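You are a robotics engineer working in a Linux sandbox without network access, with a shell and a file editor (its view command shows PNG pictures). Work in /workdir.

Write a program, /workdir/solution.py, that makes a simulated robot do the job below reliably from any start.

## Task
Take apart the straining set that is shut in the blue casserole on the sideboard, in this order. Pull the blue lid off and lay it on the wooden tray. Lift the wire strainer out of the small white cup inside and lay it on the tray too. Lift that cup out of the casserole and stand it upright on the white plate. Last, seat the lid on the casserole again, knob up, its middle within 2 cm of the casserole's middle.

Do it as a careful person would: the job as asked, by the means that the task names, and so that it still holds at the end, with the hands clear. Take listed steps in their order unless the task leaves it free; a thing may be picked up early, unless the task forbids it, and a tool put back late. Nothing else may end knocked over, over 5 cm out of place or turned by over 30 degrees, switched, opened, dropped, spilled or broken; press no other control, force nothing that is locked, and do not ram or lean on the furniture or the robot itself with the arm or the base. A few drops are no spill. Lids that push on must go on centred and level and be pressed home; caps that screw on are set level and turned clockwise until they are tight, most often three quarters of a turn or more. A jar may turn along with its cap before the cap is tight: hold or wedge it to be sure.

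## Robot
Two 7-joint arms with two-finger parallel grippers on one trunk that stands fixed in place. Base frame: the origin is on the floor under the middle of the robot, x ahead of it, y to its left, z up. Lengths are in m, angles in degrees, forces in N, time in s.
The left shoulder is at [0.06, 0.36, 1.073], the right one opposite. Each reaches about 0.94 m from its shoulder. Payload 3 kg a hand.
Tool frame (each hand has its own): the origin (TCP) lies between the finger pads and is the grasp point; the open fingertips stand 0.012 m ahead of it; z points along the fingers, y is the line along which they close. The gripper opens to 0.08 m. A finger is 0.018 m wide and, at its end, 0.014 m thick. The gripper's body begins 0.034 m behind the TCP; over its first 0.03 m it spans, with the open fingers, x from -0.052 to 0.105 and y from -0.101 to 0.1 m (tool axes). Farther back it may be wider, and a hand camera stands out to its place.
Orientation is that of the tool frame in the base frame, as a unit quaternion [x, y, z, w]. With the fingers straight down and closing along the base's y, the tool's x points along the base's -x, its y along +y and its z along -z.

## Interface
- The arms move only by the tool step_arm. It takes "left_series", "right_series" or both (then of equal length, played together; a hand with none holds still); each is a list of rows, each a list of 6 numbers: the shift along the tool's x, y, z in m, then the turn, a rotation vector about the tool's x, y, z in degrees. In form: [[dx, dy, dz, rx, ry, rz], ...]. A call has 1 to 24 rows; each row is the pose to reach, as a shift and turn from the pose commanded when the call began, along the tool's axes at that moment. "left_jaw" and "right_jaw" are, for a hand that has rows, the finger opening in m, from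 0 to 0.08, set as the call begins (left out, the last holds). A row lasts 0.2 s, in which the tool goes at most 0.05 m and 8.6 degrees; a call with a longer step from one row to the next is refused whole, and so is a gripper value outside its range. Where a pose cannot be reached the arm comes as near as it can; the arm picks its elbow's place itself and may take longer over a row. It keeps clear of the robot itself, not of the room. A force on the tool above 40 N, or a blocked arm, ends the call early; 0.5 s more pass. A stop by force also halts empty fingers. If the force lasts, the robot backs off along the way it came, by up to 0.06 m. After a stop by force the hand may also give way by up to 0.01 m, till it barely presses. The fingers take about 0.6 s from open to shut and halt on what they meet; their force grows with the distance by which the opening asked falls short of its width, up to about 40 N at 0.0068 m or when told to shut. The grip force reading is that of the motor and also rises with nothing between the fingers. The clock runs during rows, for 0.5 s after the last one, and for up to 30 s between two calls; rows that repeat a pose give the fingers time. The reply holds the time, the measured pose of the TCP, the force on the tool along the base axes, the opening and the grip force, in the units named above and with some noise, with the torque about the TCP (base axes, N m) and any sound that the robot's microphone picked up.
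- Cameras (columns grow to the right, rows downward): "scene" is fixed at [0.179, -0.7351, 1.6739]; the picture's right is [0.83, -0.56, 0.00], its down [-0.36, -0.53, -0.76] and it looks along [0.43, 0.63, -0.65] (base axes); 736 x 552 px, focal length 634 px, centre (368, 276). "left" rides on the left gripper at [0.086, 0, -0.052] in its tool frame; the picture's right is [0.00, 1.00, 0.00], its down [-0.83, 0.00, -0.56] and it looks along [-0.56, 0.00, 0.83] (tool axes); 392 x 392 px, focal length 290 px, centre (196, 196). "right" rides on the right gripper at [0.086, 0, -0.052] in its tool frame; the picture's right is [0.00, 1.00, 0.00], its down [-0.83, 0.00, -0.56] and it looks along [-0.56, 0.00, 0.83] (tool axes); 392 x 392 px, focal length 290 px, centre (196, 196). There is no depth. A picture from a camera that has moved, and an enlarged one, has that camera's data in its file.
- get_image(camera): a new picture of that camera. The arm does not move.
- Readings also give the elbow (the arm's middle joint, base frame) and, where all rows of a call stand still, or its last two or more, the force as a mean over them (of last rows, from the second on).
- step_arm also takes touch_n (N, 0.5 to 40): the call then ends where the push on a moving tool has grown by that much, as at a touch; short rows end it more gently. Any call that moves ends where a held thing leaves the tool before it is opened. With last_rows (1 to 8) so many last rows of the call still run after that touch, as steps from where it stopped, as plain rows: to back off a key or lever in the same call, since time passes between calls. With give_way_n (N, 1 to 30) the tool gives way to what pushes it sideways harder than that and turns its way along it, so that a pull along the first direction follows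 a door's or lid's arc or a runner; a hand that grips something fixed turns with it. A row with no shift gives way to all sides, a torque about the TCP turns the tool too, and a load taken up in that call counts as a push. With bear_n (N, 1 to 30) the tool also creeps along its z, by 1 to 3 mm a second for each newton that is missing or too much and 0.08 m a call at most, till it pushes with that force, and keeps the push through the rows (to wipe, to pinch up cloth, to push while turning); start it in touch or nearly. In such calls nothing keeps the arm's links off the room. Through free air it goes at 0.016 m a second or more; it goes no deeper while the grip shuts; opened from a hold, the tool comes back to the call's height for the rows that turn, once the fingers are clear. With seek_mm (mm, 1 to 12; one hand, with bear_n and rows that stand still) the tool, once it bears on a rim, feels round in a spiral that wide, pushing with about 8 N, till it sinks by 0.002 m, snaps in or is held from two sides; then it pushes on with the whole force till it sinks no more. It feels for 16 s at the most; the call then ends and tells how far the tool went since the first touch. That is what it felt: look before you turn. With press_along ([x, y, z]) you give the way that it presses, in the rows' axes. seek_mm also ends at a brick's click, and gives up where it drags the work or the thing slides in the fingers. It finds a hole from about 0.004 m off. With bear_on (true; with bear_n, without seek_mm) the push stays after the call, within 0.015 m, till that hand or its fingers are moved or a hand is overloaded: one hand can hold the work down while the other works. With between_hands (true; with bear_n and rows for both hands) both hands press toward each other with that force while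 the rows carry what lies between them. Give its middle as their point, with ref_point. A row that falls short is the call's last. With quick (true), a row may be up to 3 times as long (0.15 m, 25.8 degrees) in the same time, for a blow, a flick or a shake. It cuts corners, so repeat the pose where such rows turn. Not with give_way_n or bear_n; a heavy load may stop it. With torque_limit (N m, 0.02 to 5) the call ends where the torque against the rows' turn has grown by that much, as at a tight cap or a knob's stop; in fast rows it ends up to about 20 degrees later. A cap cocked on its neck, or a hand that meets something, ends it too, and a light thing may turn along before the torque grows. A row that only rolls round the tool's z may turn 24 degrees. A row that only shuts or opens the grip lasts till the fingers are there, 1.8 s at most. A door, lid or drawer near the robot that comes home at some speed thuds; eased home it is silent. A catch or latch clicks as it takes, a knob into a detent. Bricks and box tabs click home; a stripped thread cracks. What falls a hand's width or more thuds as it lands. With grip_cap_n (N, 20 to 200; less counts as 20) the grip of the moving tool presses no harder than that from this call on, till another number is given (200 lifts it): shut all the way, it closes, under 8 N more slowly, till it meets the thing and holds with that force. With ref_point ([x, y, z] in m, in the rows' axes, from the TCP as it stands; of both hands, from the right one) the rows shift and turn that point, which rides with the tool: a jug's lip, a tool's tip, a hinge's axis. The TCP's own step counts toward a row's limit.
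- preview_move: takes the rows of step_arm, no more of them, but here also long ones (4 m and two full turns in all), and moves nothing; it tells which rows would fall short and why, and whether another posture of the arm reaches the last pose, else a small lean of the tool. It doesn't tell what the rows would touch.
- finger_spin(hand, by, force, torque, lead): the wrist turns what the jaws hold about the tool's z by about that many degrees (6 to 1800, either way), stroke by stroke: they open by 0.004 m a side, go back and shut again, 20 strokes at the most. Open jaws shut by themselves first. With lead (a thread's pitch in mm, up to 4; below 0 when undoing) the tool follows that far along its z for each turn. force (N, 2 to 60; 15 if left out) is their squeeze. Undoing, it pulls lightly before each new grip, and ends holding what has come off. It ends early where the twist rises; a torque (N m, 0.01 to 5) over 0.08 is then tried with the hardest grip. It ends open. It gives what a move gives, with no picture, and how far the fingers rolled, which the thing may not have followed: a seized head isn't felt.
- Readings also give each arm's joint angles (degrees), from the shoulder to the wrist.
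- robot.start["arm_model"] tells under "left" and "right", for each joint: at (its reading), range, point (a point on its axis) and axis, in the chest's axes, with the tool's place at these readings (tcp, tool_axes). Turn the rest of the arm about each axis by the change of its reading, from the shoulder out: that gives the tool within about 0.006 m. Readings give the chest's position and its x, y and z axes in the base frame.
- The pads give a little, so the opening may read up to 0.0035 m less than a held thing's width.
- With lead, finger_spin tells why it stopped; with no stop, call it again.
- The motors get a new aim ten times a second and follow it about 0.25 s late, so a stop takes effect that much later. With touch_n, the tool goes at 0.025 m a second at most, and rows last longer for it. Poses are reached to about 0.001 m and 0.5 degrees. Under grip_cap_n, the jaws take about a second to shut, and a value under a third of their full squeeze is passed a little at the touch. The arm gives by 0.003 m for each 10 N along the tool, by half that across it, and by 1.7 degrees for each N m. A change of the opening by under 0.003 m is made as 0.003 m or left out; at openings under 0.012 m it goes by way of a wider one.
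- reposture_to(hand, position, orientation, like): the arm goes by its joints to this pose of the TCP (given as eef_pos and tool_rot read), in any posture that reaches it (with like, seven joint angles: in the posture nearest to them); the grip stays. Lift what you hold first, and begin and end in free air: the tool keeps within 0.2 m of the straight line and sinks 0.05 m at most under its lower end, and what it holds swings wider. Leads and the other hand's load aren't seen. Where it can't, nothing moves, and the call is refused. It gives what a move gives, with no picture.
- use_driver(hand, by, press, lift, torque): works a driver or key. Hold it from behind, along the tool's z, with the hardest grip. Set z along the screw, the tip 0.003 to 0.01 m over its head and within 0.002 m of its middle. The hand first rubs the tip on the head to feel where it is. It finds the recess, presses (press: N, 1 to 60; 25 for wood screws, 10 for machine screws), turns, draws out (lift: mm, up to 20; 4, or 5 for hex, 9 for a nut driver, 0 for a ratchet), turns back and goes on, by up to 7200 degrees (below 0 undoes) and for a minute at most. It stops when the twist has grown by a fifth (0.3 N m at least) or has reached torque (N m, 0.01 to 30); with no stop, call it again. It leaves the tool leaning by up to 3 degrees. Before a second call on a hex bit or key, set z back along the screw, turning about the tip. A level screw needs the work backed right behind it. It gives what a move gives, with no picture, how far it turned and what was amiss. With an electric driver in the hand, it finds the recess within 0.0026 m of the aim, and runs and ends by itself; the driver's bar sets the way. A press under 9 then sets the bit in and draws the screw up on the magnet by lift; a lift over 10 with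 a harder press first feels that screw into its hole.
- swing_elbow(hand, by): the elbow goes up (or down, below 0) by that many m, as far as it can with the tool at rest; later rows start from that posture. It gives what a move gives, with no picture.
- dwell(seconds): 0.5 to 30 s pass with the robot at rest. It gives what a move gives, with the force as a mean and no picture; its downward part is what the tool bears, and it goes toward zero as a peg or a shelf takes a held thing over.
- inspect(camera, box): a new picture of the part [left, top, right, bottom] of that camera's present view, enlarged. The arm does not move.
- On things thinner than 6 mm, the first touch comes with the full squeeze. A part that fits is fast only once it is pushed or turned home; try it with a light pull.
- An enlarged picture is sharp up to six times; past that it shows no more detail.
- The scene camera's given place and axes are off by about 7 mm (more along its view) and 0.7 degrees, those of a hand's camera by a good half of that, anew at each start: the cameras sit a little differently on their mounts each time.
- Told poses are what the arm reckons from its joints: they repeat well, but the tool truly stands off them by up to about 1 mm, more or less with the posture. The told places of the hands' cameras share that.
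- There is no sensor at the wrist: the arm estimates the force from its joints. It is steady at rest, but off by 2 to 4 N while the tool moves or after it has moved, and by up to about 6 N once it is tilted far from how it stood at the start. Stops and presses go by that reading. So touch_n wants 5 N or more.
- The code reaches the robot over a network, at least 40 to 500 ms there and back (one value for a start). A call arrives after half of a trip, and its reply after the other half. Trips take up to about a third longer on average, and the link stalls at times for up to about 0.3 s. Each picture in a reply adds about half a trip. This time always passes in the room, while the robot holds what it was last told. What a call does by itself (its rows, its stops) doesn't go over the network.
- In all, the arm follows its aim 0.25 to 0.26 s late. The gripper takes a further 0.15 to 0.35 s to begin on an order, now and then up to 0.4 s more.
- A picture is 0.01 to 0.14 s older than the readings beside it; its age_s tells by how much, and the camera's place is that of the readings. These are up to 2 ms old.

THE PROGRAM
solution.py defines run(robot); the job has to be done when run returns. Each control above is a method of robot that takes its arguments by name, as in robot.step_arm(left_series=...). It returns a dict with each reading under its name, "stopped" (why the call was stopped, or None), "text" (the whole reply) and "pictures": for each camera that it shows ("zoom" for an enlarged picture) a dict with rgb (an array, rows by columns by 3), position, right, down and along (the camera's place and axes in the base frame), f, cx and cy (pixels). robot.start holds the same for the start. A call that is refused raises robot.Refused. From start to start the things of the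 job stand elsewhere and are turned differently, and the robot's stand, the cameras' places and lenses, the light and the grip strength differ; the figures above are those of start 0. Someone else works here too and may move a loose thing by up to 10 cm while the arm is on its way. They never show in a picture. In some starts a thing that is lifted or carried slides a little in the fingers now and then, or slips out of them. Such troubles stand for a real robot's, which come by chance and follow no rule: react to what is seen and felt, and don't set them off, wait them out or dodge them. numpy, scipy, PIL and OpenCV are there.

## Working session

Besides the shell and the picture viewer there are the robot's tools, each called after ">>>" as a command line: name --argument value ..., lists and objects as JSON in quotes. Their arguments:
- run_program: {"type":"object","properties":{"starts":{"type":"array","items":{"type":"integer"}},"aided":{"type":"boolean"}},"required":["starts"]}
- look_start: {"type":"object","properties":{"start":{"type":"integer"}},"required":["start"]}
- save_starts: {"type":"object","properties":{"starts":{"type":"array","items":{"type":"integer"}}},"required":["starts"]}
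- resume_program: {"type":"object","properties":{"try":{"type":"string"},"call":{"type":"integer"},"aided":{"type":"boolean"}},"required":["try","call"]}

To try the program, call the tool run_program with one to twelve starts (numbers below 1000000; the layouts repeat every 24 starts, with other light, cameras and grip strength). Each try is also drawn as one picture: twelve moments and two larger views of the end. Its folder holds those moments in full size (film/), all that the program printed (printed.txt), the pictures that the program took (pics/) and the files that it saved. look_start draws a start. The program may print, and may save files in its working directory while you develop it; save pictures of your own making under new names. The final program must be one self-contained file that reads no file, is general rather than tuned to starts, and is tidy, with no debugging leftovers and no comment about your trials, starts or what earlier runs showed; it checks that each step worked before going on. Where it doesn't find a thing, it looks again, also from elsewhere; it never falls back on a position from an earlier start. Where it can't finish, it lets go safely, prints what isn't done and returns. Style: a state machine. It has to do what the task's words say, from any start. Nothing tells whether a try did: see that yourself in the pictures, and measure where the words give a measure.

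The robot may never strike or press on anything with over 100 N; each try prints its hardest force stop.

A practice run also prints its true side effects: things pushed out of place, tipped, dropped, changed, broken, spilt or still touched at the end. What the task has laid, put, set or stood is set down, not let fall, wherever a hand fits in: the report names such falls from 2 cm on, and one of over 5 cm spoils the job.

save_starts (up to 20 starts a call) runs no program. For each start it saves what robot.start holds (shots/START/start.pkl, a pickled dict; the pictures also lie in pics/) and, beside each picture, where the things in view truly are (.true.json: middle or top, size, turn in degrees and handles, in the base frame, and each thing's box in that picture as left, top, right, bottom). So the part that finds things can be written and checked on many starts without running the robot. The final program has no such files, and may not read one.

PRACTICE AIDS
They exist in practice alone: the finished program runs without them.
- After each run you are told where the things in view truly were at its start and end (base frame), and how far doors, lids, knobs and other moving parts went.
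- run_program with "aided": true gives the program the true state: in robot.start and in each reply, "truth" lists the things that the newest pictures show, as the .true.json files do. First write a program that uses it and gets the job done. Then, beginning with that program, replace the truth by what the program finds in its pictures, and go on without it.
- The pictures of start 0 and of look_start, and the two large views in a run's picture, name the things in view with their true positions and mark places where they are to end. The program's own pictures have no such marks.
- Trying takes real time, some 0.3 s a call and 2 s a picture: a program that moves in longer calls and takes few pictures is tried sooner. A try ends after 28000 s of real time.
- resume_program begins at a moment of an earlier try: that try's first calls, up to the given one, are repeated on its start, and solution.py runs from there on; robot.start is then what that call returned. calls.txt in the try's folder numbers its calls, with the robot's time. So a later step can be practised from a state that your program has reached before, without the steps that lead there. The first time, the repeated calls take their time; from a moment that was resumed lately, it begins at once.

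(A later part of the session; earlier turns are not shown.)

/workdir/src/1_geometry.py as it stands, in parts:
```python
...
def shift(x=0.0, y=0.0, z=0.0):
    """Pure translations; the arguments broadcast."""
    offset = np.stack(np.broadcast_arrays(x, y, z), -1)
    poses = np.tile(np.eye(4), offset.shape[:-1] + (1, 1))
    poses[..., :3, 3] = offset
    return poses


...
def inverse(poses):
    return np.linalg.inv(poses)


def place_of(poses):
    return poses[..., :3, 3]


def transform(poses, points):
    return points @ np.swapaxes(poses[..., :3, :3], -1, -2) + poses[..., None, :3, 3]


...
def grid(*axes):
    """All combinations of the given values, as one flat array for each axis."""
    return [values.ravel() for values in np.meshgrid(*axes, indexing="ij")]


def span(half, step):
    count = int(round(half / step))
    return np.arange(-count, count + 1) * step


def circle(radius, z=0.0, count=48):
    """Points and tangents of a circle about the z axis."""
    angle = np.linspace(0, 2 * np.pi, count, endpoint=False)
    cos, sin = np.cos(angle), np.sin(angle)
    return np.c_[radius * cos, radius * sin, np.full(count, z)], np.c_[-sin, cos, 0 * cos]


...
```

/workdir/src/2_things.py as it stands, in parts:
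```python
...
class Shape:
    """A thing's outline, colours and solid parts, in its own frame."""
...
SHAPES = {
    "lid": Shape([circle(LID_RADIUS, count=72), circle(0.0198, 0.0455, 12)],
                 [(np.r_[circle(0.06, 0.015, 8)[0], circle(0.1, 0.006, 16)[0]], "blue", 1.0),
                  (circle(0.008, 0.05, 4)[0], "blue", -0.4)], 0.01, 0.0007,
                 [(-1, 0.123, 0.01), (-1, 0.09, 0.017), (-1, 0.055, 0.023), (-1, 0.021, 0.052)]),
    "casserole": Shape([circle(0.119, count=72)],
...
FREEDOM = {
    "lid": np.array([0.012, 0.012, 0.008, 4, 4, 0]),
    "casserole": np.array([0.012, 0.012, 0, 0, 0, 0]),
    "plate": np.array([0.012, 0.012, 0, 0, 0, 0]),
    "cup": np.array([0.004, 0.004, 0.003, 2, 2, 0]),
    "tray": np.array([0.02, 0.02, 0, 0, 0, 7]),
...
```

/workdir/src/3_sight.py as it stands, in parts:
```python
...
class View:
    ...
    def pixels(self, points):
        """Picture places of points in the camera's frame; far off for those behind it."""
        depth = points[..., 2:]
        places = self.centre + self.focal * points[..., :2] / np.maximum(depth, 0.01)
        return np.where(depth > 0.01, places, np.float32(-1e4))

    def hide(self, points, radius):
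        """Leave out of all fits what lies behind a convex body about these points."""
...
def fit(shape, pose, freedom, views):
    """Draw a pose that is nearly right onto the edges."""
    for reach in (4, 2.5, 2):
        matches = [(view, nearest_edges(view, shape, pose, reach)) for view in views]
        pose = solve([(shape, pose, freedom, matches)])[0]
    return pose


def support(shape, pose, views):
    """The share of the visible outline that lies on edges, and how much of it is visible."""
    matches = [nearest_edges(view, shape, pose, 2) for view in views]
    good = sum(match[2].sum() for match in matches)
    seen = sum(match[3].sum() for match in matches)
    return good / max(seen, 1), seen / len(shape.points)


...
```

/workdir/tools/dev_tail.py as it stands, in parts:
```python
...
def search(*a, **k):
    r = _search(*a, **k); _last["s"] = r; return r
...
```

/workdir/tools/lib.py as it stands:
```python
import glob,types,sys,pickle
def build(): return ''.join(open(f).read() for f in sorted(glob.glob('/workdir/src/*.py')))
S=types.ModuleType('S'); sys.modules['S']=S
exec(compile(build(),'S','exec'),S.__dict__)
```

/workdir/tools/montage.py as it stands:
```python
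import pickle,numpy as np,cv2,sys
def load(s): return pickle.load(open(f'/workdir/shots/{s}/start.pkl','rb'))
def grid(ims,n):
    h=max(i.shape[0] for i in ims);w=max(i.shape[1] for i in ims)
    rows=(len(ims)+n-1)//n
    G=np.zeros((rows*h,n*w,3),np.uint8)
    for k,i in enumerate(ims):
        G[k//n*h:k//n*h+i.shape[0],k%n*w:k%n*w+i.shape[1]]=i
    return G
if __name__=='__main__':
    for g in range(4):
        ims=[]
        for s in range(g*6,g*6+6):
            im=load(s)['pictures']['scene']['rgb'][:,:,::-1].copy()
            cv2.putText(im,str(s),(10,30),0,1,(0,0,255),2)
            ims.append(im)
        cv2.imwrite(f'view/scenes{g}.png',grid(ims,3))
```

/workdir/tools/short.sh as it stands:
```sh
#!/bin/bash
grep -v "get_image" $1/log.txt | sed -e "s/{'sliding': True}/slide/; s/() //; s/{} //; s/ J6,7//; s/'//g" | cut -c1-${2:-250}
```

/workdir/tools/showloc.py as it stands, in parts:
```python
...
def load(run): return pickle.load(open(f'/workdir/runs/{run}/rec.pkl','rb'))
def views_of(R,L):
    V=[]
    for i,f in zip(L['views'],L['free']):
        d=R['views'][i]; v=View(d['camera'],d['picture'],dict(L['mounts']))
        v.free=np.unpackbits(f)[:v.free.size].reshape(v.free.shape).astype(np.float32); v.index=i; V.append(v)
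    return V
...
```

```bash
cd /workdir && cat tools/draw.py tools/t_plan.py && bash tools/short.sh runs/006_start4 230 | grep -n "LOCATE lid.*r 0.00\|STOP\|TROUBLE" | cut -c1-260 | tail -22 && cat > /tmp/rim.py <<'E'
import sys; sys.path.insert(0,'/workdir/tools')
from showloc import *
R=load('006_start4')
L=[L for L in R['locates'] if L['name']=='casserole' and L['views'][0]==55][0]
V=views_of(R,L)
ims=[]
v=V[1]
im=cv2.resize(R['views'][56]['picture']['rgb'][...,::-1],None,fx=3,fy=3,interpolation=cv2.INTER_CUBIC)
P=shift(0.66,0.0397,0.931)
for r,c in((0.119,(0,0,255)),):
    px=v.pixels(transform(inverse(v.pose)@P,circle(r,count=40)[0]))
    for p in px: cv2.circle(im,tuple(((p+0.5)*3).astype(int)),1,c,-1)
cv2.imwrite('/workdir/view/m.png',im)
E
python3 /tmp/rim.py
```

```text
import cv2,numpy as np
from lib import S
def draw(view,items,k=2):
    im=cv2.resize(np.ascontiguousarray((255*(view.rgb/255)**0.7).astype(np.uint8)[:,:,::-1]),None,fx=k,fy=k,interpolation=cv2.INTER_CUBIC)
    fr=cv2.resize(view.free,None,fx=k,fy=k)
    im[fr<0.5]=(im[fr<0.5]*0.5+np.array([40,0,40])).astype(np.uint8)
    for name,pose,col in items:
        pl,al,fa=S.outline_in(view,S.SHAPES[name],pose)
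        for p in pl[fa]:
            if abs(p).max()<3000: cv2.circle(im,(int((p[0]+.5)*k),int((p[1]+.5)*k)),1,col,-1)
    return im
import sys,time; sys.path.insert(0,'tools')
from lib import S; from S import *
from truth import truth
def layout(s):
    T=truth(s); c=T['casserole']
    L=Layout(shift(*c['centre'][:2],TOP+POT_RIM+LID_SEATED),shift(*T['white plate']['centre'][:2],TOP+PLATE_RIM),shift(*T['wooden tray']['centre'][:2],TOP)@turn(z=T['wooden tray']['yaw']))
    F=shift(*c['centre'][:2],0)@turn(z=c['yaw'])
    return L,F
def desc(L,p,name):
    o='%-5s %.1f'%(p.hand,p.cost)
    for t in (p.grasp,p.release):
        w,tw,sp=posture(p.hand,t)
        body=transform(t,np.r_[PALM,LENS,CUFF]); f=transform(t,np.concatenate([finger(s,OPENING[name]) for s in(-1,1)]))
        o+=' [lean %2.0f tw %4.0f sp %3.0f b %2.0f f %2.0f rm %3.0f]'%(180-lean_of(t),tw,sp*1e3,min(99,L.clearance(body,name).min()*1e3),min(99,L.clearance(f,name).min()*1e3),L.room(body).min()*1e3)
    return o
if __name__=='__main__':
  for s in range(24):
    L,F=layout(s); t0=time.time()
    for k,(name,goal) in enumerate((('lid','tray'),('strainer','tray'),('cup','plate'),('lid','casserole'))):
        if k==1:
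            L.poses['cup']=F@shift(0,-.045,.872); L.poses['strainer']=F@shift(.04,-.045,.9055)@turn(z=180)@turn(y=21.5)
        p=L.plan(name,goal)
        if p is None: print(s,name,'NONE'); break
        x=''
        if name=='strainer':
            g=inverse(L.poses[name])@p.grasp; x='s %.3f z %s x %.1f'%(p.hold[0,3],np.round(g[:3,2],2),p.hold[0,0])
        print('%2d %-8s'%(s,name),desc(L,p,name),x,'%.1fs'%(time.time()-t0) if k==3 else '')
        L.poses[name]=p.release@inverse(p.hold); L.on[name]=goal
61:  LOCATE lid views [20, 21, 22] r 0.00 -> ok [0.7423 -0.3155 0.9573 | 6.6 -0.2 0.2] score 1.27 sup 0.90 seen 1.58 true [0.741, -0.315, 0.982] [0.951, 1.012] tilt 0 err 1.3 -0.5 0.2s
64:  LOCATE lid views [23, 24, 25] r 0.00 -> ok [0.7388 -0.3156 0.9559 | 6.0 -0.3 0.5] score 1.28 sup 0.89 seen 1.58 true [0.737, -0.315, 0.981] [0.95, 1.012] tilt 0 err 1.8 -0.6 0.2s
100:  #83 t147.1 right rows 24 {touch_n: 7.0} pos [0.6139, 0.0549, 0.9076] F [1.9, -1.2, 0.9] w 0.0326 g 0 [80.0, -36.1] STOP stopped in row 22 (right hand): the force on the tool changed by as much as was asked; the commanded pose no
113:  #93 t199.5 right rows 7 {touch_n: 7.0} pos [0.5768, -0.3414, 0.8563] F [0.5, -2.2, 0.7] w 0.0160 g 39 [29.6, -81.9] STOP stopped in row 7 (right hand): the force on the tool changed by as much as was asked; the commanded pose no
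196:  LOCATE lid views [62, 63, 64] r 0.00 -> ok [0.6636 0.0414 0.9489 | 30.7 -3.2 -6.7] score 1.33 sup 0.71 seen 1.50 true [0.662, 0.039, 0.984] [0.953, 1.015] tilt 0 err 1.6 2.4 0.2s
198:!! TROUBLE carry Trouble(the casserole is not to be seen)
233:  LOCATE lid views [72, 73, 74] r 0.00 -> ok [0.6612 0.0461 0.9518 | 30.8 -2.1 -6.5] score 1.32 sup 0.72 seen 1.46 true [0.663, 0.04, 0.985] [0.954, 1.016] tilt 0 err -1.8 6.1 0.2s
235:!! TROUBLE carry Trouble(the casserole is not to be seen)
269:  LOCATE lid views [82, 83, 84] r 0.00 -> ok [0.6642 0.0406 0.9480 | 30.6 -2.0 -7.8] score 1.32 sup 0.73 seen 1.51 true [0.663, 0.04, 0.984] [0.953, 1.015] tilt 1 err 1.2 0.6 0.2s
271:!! TROUBLE carry Trouble(the casserole is not to be seen)
276:  #245 t490.5 right rows 2 {touch_n: 7.0} pos [0.7357, -0.3161, 0.8807] F [0.9, 0.4, -11.1] w 0.0403 g 39 [58.8, -21.7] STOP stopped in row 2 (right hand): the force on the tool changed by as much as was asked; the commanded pose 
302:  #270 t539.9 right rows 13 pos [0.7364, -0.3161, 0.9701] F [0.7, -1.1, -1.0] w 0.0000 g 28 [69.2, -21.2] STOP stopped in row 10 (right hand): the held thing left the tool; the commanded pose is now the measured one
304:!! TROUBLE grasp Trouble(the right hand was stopped: stopped in row 10 (right hand): the held thing left the tool; the commanded pose is now the measured one)
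333:  LOCATE lid views [99, 100, 101] r 0.00 -> ok [0.6624 0.0424 0.9497 | 30.8 -2.9 -6.6] score 1.33 sup 0.74 seen 1.49 true [0.662, 0.04, 0.984] [0.953, 1.015] tilt 0 err 0.4 2.4 0.2s
335:!! TROUBLE carry Trouble(the casserole is not to be seen)
368:  LOCATE lid views [109, 110, 111] r 0.00 -> ok [0.6611 0.0409 0.9467 | 29.7 1.0 -5.8] score 1.36 sup 0.83 seen 1.50 true [0.662, 0.04, 0.975] [0.943, 1.007] tilt 1 err -0.9 0.9 0.2s
370:!! TROUBLE carry Trouble(the casserole is not to be seen)
374:  #336 t674.6 right rows 24 {touch_n: 7.0} pos [0.7364, -0.3181, 0.8896] F [0.9, -2.4, -9.9] w 0.0403 g 39 [61.7, -23.3] STOP stopped in row 24 (right hand): the force on the tool changed by as much as was asked; the commanded pos
403:  LOCATE lid views [119, 120, 121] r 0.00 -> ok [0.6606 0.0403 0.9501 | 30.2 1.2 -9.0] score 1.31 sup 0.79 seen 1.50 true [0.661, 0.04, 0.985] [0.954, 1.017] tilt 1 err -0.4 0.3 0.2s
405:!! TROUBLE carry Trouble(the casserole is not to be seen)
```

View /workdir/view/m.png

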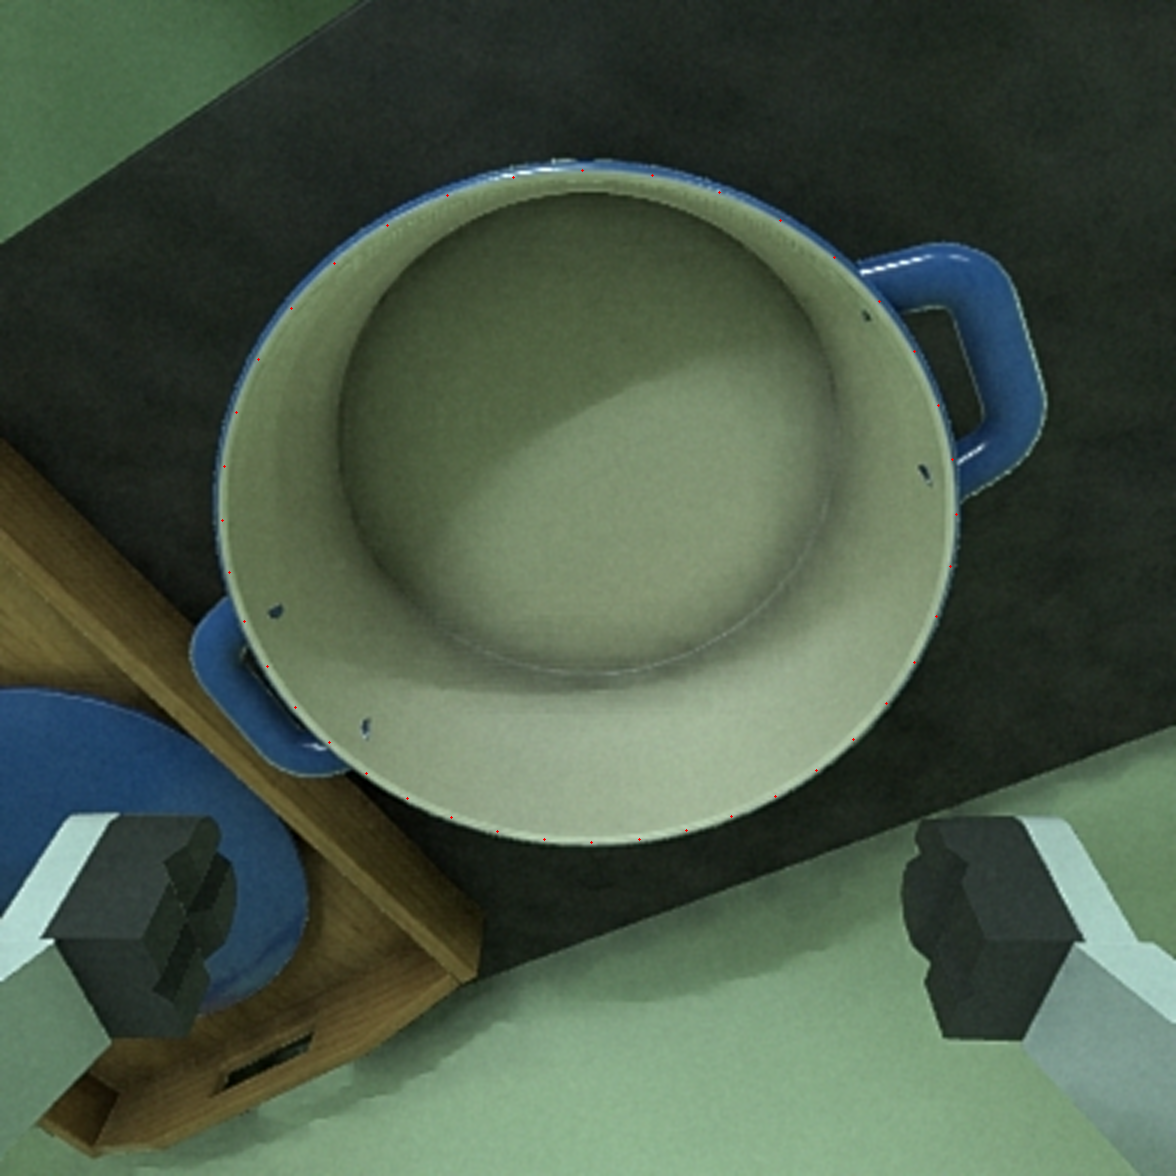

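```bash
cd /workdir && cat > /tmp/rim2.py <<'E'
import sys; sys.path.insert(0,'/workdir/tools')
from showloc import *
import S as M
R=load('006_start4')
for first in (29,39,55,65):
  L=[L for L in R['locates'] if L['name']=='casserole' and L['views'][0]==first][0]
  V=views_of(R,L)
  for r,fine in ((0.119,0.0016),(0.119,0.0008),(0.1195,0.0008),(0.120,0.0008),(0.1185,0.0008)):
    sh=Shape([circle(r,count=72)],[],0.01,fine,[])
    p=fit(sh,shift(.66,.04,.931),np.array([.01,.01,0,0,0,0]),V); q=fit(sh,shift(.66,.04,.931),np.array([.01,.01,.01,0,0,0]),V)
    print(first,V[0].camera,r,fine,np.round(place_of(p),4),np.round(support(sh,p,V),2),np.round(place_of(q),4),np.round(support(sh,q,V),2))
# hover replays
for first in (62,72,82,99,109,119):
  L=[L for L in R['locates'] if L['name']=='lid' and L['views'][0]==first][0]
  V=views_of(R,L)
  lid=shift(.6616,.0392,1.005-.042)
  pts=SHAPES['lid'].points
  for v in V: v.hide(transform(lid,np.r_[pts,pts-(0,0,.004)]),0.003)
  for g in (shift(.6616,.0392,.931),shift(.70,.09,.931),shift(.6,.0,.931)):
    sh=SHAPES['casserole']; fr=FREEDOM['casserole']
    x,y=grid(*[span(.12,.018)]*2)
    p,sc=search(sh,shift(x,y)@g,fr,V); p=fit(sh,p,fr,V)
    print(first,np.round(place_of(p),4),round(sc,2),np.round(support(sh,p,V),2),[np.round(support(sh,p,[v]),2).tolist() for v in V])
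E
python3 /tmp/rim2.py
```

```text
29 left 0.119 0.0016 [0.659  0.0396 0.931 ] [0.94 2.76] [0.6591 0.0397 0.932 ] [0.94 2.74]
29 left 0.119 0.0008 [0.6587 0.0392 0.931 ] [0.92 2.76] [0.6589 0.0395 0.9322] [0.96 2.74]
29 left 0.1195 0.0008 [0.6593 0.0393 0.931 ] [0.96 2.74] [0.6592 0.0394 0.9315] [0.97 2.74]
29 left 0.12 0.0008 [0.6593 0.0394 0.931 ] [0.97 2.74] [0.6594 0.0394 0.9308] [0.97 2.74]
29 left 0.1185 0.0008 [0.6611 0.0395 0.931 ] [0.62 2.74] [0.6587 0.0397 0.9328] [0.93 2.74]
39 left 0.119 0.0016 [0.6613 0.0383 0.931 ] [0.76 2.44] [0.6588 0.0397 0.9324] [0.85 2.43]
39 left 0.119 0.0008 [0.6618 0.0384 0.931 ] [0.77 2.44] [0.6587 0.0395 0.9326] [0.93 2.44]
39 left 0.1195 0.0008 [0.6595 0.039  0.931 ] [0.91 2.43] [0.6591 0.0394 0.932 ] [0.95 2.43]
39 left 0.12 0.0008 [0.6596 0.0391 0.931 ] [0.97 2.43] [0.6595 0.0393 0.9314] [0.96 2.43]
39 left 0.1185 0.0008 [0.6611 0.0375 0.931 ] [0.7  2.44] [0.6584 0.0399 0.9332] [0.89 2.44]
55 left 0.119 0.0016 [0.6581 0.039  0.931 ] [0.81 3.  ] [0.6591 0.0395 0.9335] [0.98 3.  ]
55 left 0.119 0.0008 [0.658  0.0391 0.931 ] [0.8 3. ] [0.6591 0.0394 0.9336] [0.95 3.  ]
55 left 0.1195 0.0008 [0.659  0.0391 0.931 ] [0.98 3.  ] [0.6593 0.0393 0.9327] [0.98 3.  ]
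55 left 0.12 0.0008 [0.6597 0.0391 0.931 ] [0.98 3.  ] [0.6595 0.0392 0.9319] [0.98 3.  ]
55 left 0.1185 0.0008 [0.6622 0.0393 0.931 ] [0.62 3.  ] [0.6589 0.0396 0.9344] [0.96 3.  ]
65 left 0.119 0.0016 [0.6582 0.0394 0.931 ] [0.84 3.  ] [0.6591 0.0397 0.9335] [0.98 3.  ]
65 left 0.119 0.0008 [0.6582 0.0396 0.931 ] [0.82 3.  ] [0.6591 0.0397 0.9336] [0.97 3.  ]
65 left 0.1195 0.0008 [0.659  0.0395 0.931 ] [0.99 3.  ] [0.6594 0.0396 0.9327] [0.97 3.  ]
65 left 0.12 0.0008 [0.6596 0.0394 0.931 ] [0.99 3.  ] [0.6596 0.0395 0.9318] [0.99 3.  ]
65 left 0.1185 0.0008 [0.6622 0.0399 0.931 ] [0.62 3.  ] [0.6587 0.0398 0.9346] [0.97 3.  ]
62 [0.6636 0.0406 0.931 ] 0.29 [1.  0.6] [[1.0, 0.25], [1.0, 0.35], [0.0, 0.0]]
62 [0.6636 0.0406 0.931 ] 0.29 [1.  0.6] [[1.0, 0.25], [1.0, 0.35], [0.0, 0.0]]
62 [0.6636 0.0406 0.931 ] 0.29 [1.  0.6] [[1.0, 0.25], [1.0, 0.35], [0.0, 0.0]]
72 [0.6633 0.0405 0.931 ] 0.38 [1.   0.61] [[1.0, 0.25], [1.0, 0.36], [0.0, 0.0]]
72 [0.6633 0.0405 0.931 ] 0.38 [1.   0.61] [[1.0, 0.25], [1.0, 0.36], [0.0, 0.0]]
72 [0.6633 0.0405 0.931 ] 0.38 [1.   0.61] [[1.0, 0.25], [1.0, 0.36], [0.0, 0.0]]
82 [0.6633 0.0407 0.931 ] 0.31 [1.   0.61] [[1.0, 0.25], [1.0, 0.36], [0.0, 0.0]]
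82 [0.6633 0.0407 0.931 ] 0.31 [1.   0.61] [[1.0, 0.25], [1.0, 0.36], [0.0, 0.0]]
82 [0.6633 0.0407 0.931 ] 0.31 [1.   0.61] [[1.0, 0.25], [1.0, 0.36], [0.0, 0.0]]
99 [0.6636 0.0407 0.931 ] 0.36 [1.  0.6] [[1.0, 0.25], [1.0, 0.35], [0.0, 0.0]]
99 [0.6637 0.0407 0.931 ] 0.36 [1.   0.58] [[1.0, 0.24], [1.0, 0.35], [0.0, 0.0]]
99 [0.6637 0.0407 0.931 ] 0.36 [1.   0.58] [[1.0, 0.24], [1.0, 0.35], [0.0, 0.0]]
109 [0.6638 0.0404 0.931 ] 0.35 [0.98 0.57] [[1.0, 0.22], [0.96, 0.35], [0.0, 0.0]]
109 [0.6638 0.0404 0.931 ] 0.36 [0.98 0.57] [[1.0, 0.22], [0.96, 0.35], [0.0, 0.0]]
109 [0.6638 0.0404 0.931 ] 0.36 [0.98 0.57] [[1.0, 0.22], [0.96, 0.35], [0.0, 0.0]]
119 [0.6633 0.0408 0.931 ] 0.28 [1.  0.6] [[1.0, 0.25], [1.0, 0.35], [0.0, 0.0]]
119 [0.6633 0.0408 0.931 ] 0.28 [1.  0.6] [[1.0, 0.25], [1.0, 0.35], [0.0, 0.0]]
119 [0.6634 0.0409 0.931 ] 0.29 [1.  0.6] [[1.0, 0.25], [1.0, 0.35], [0.0, 0.0]]
```

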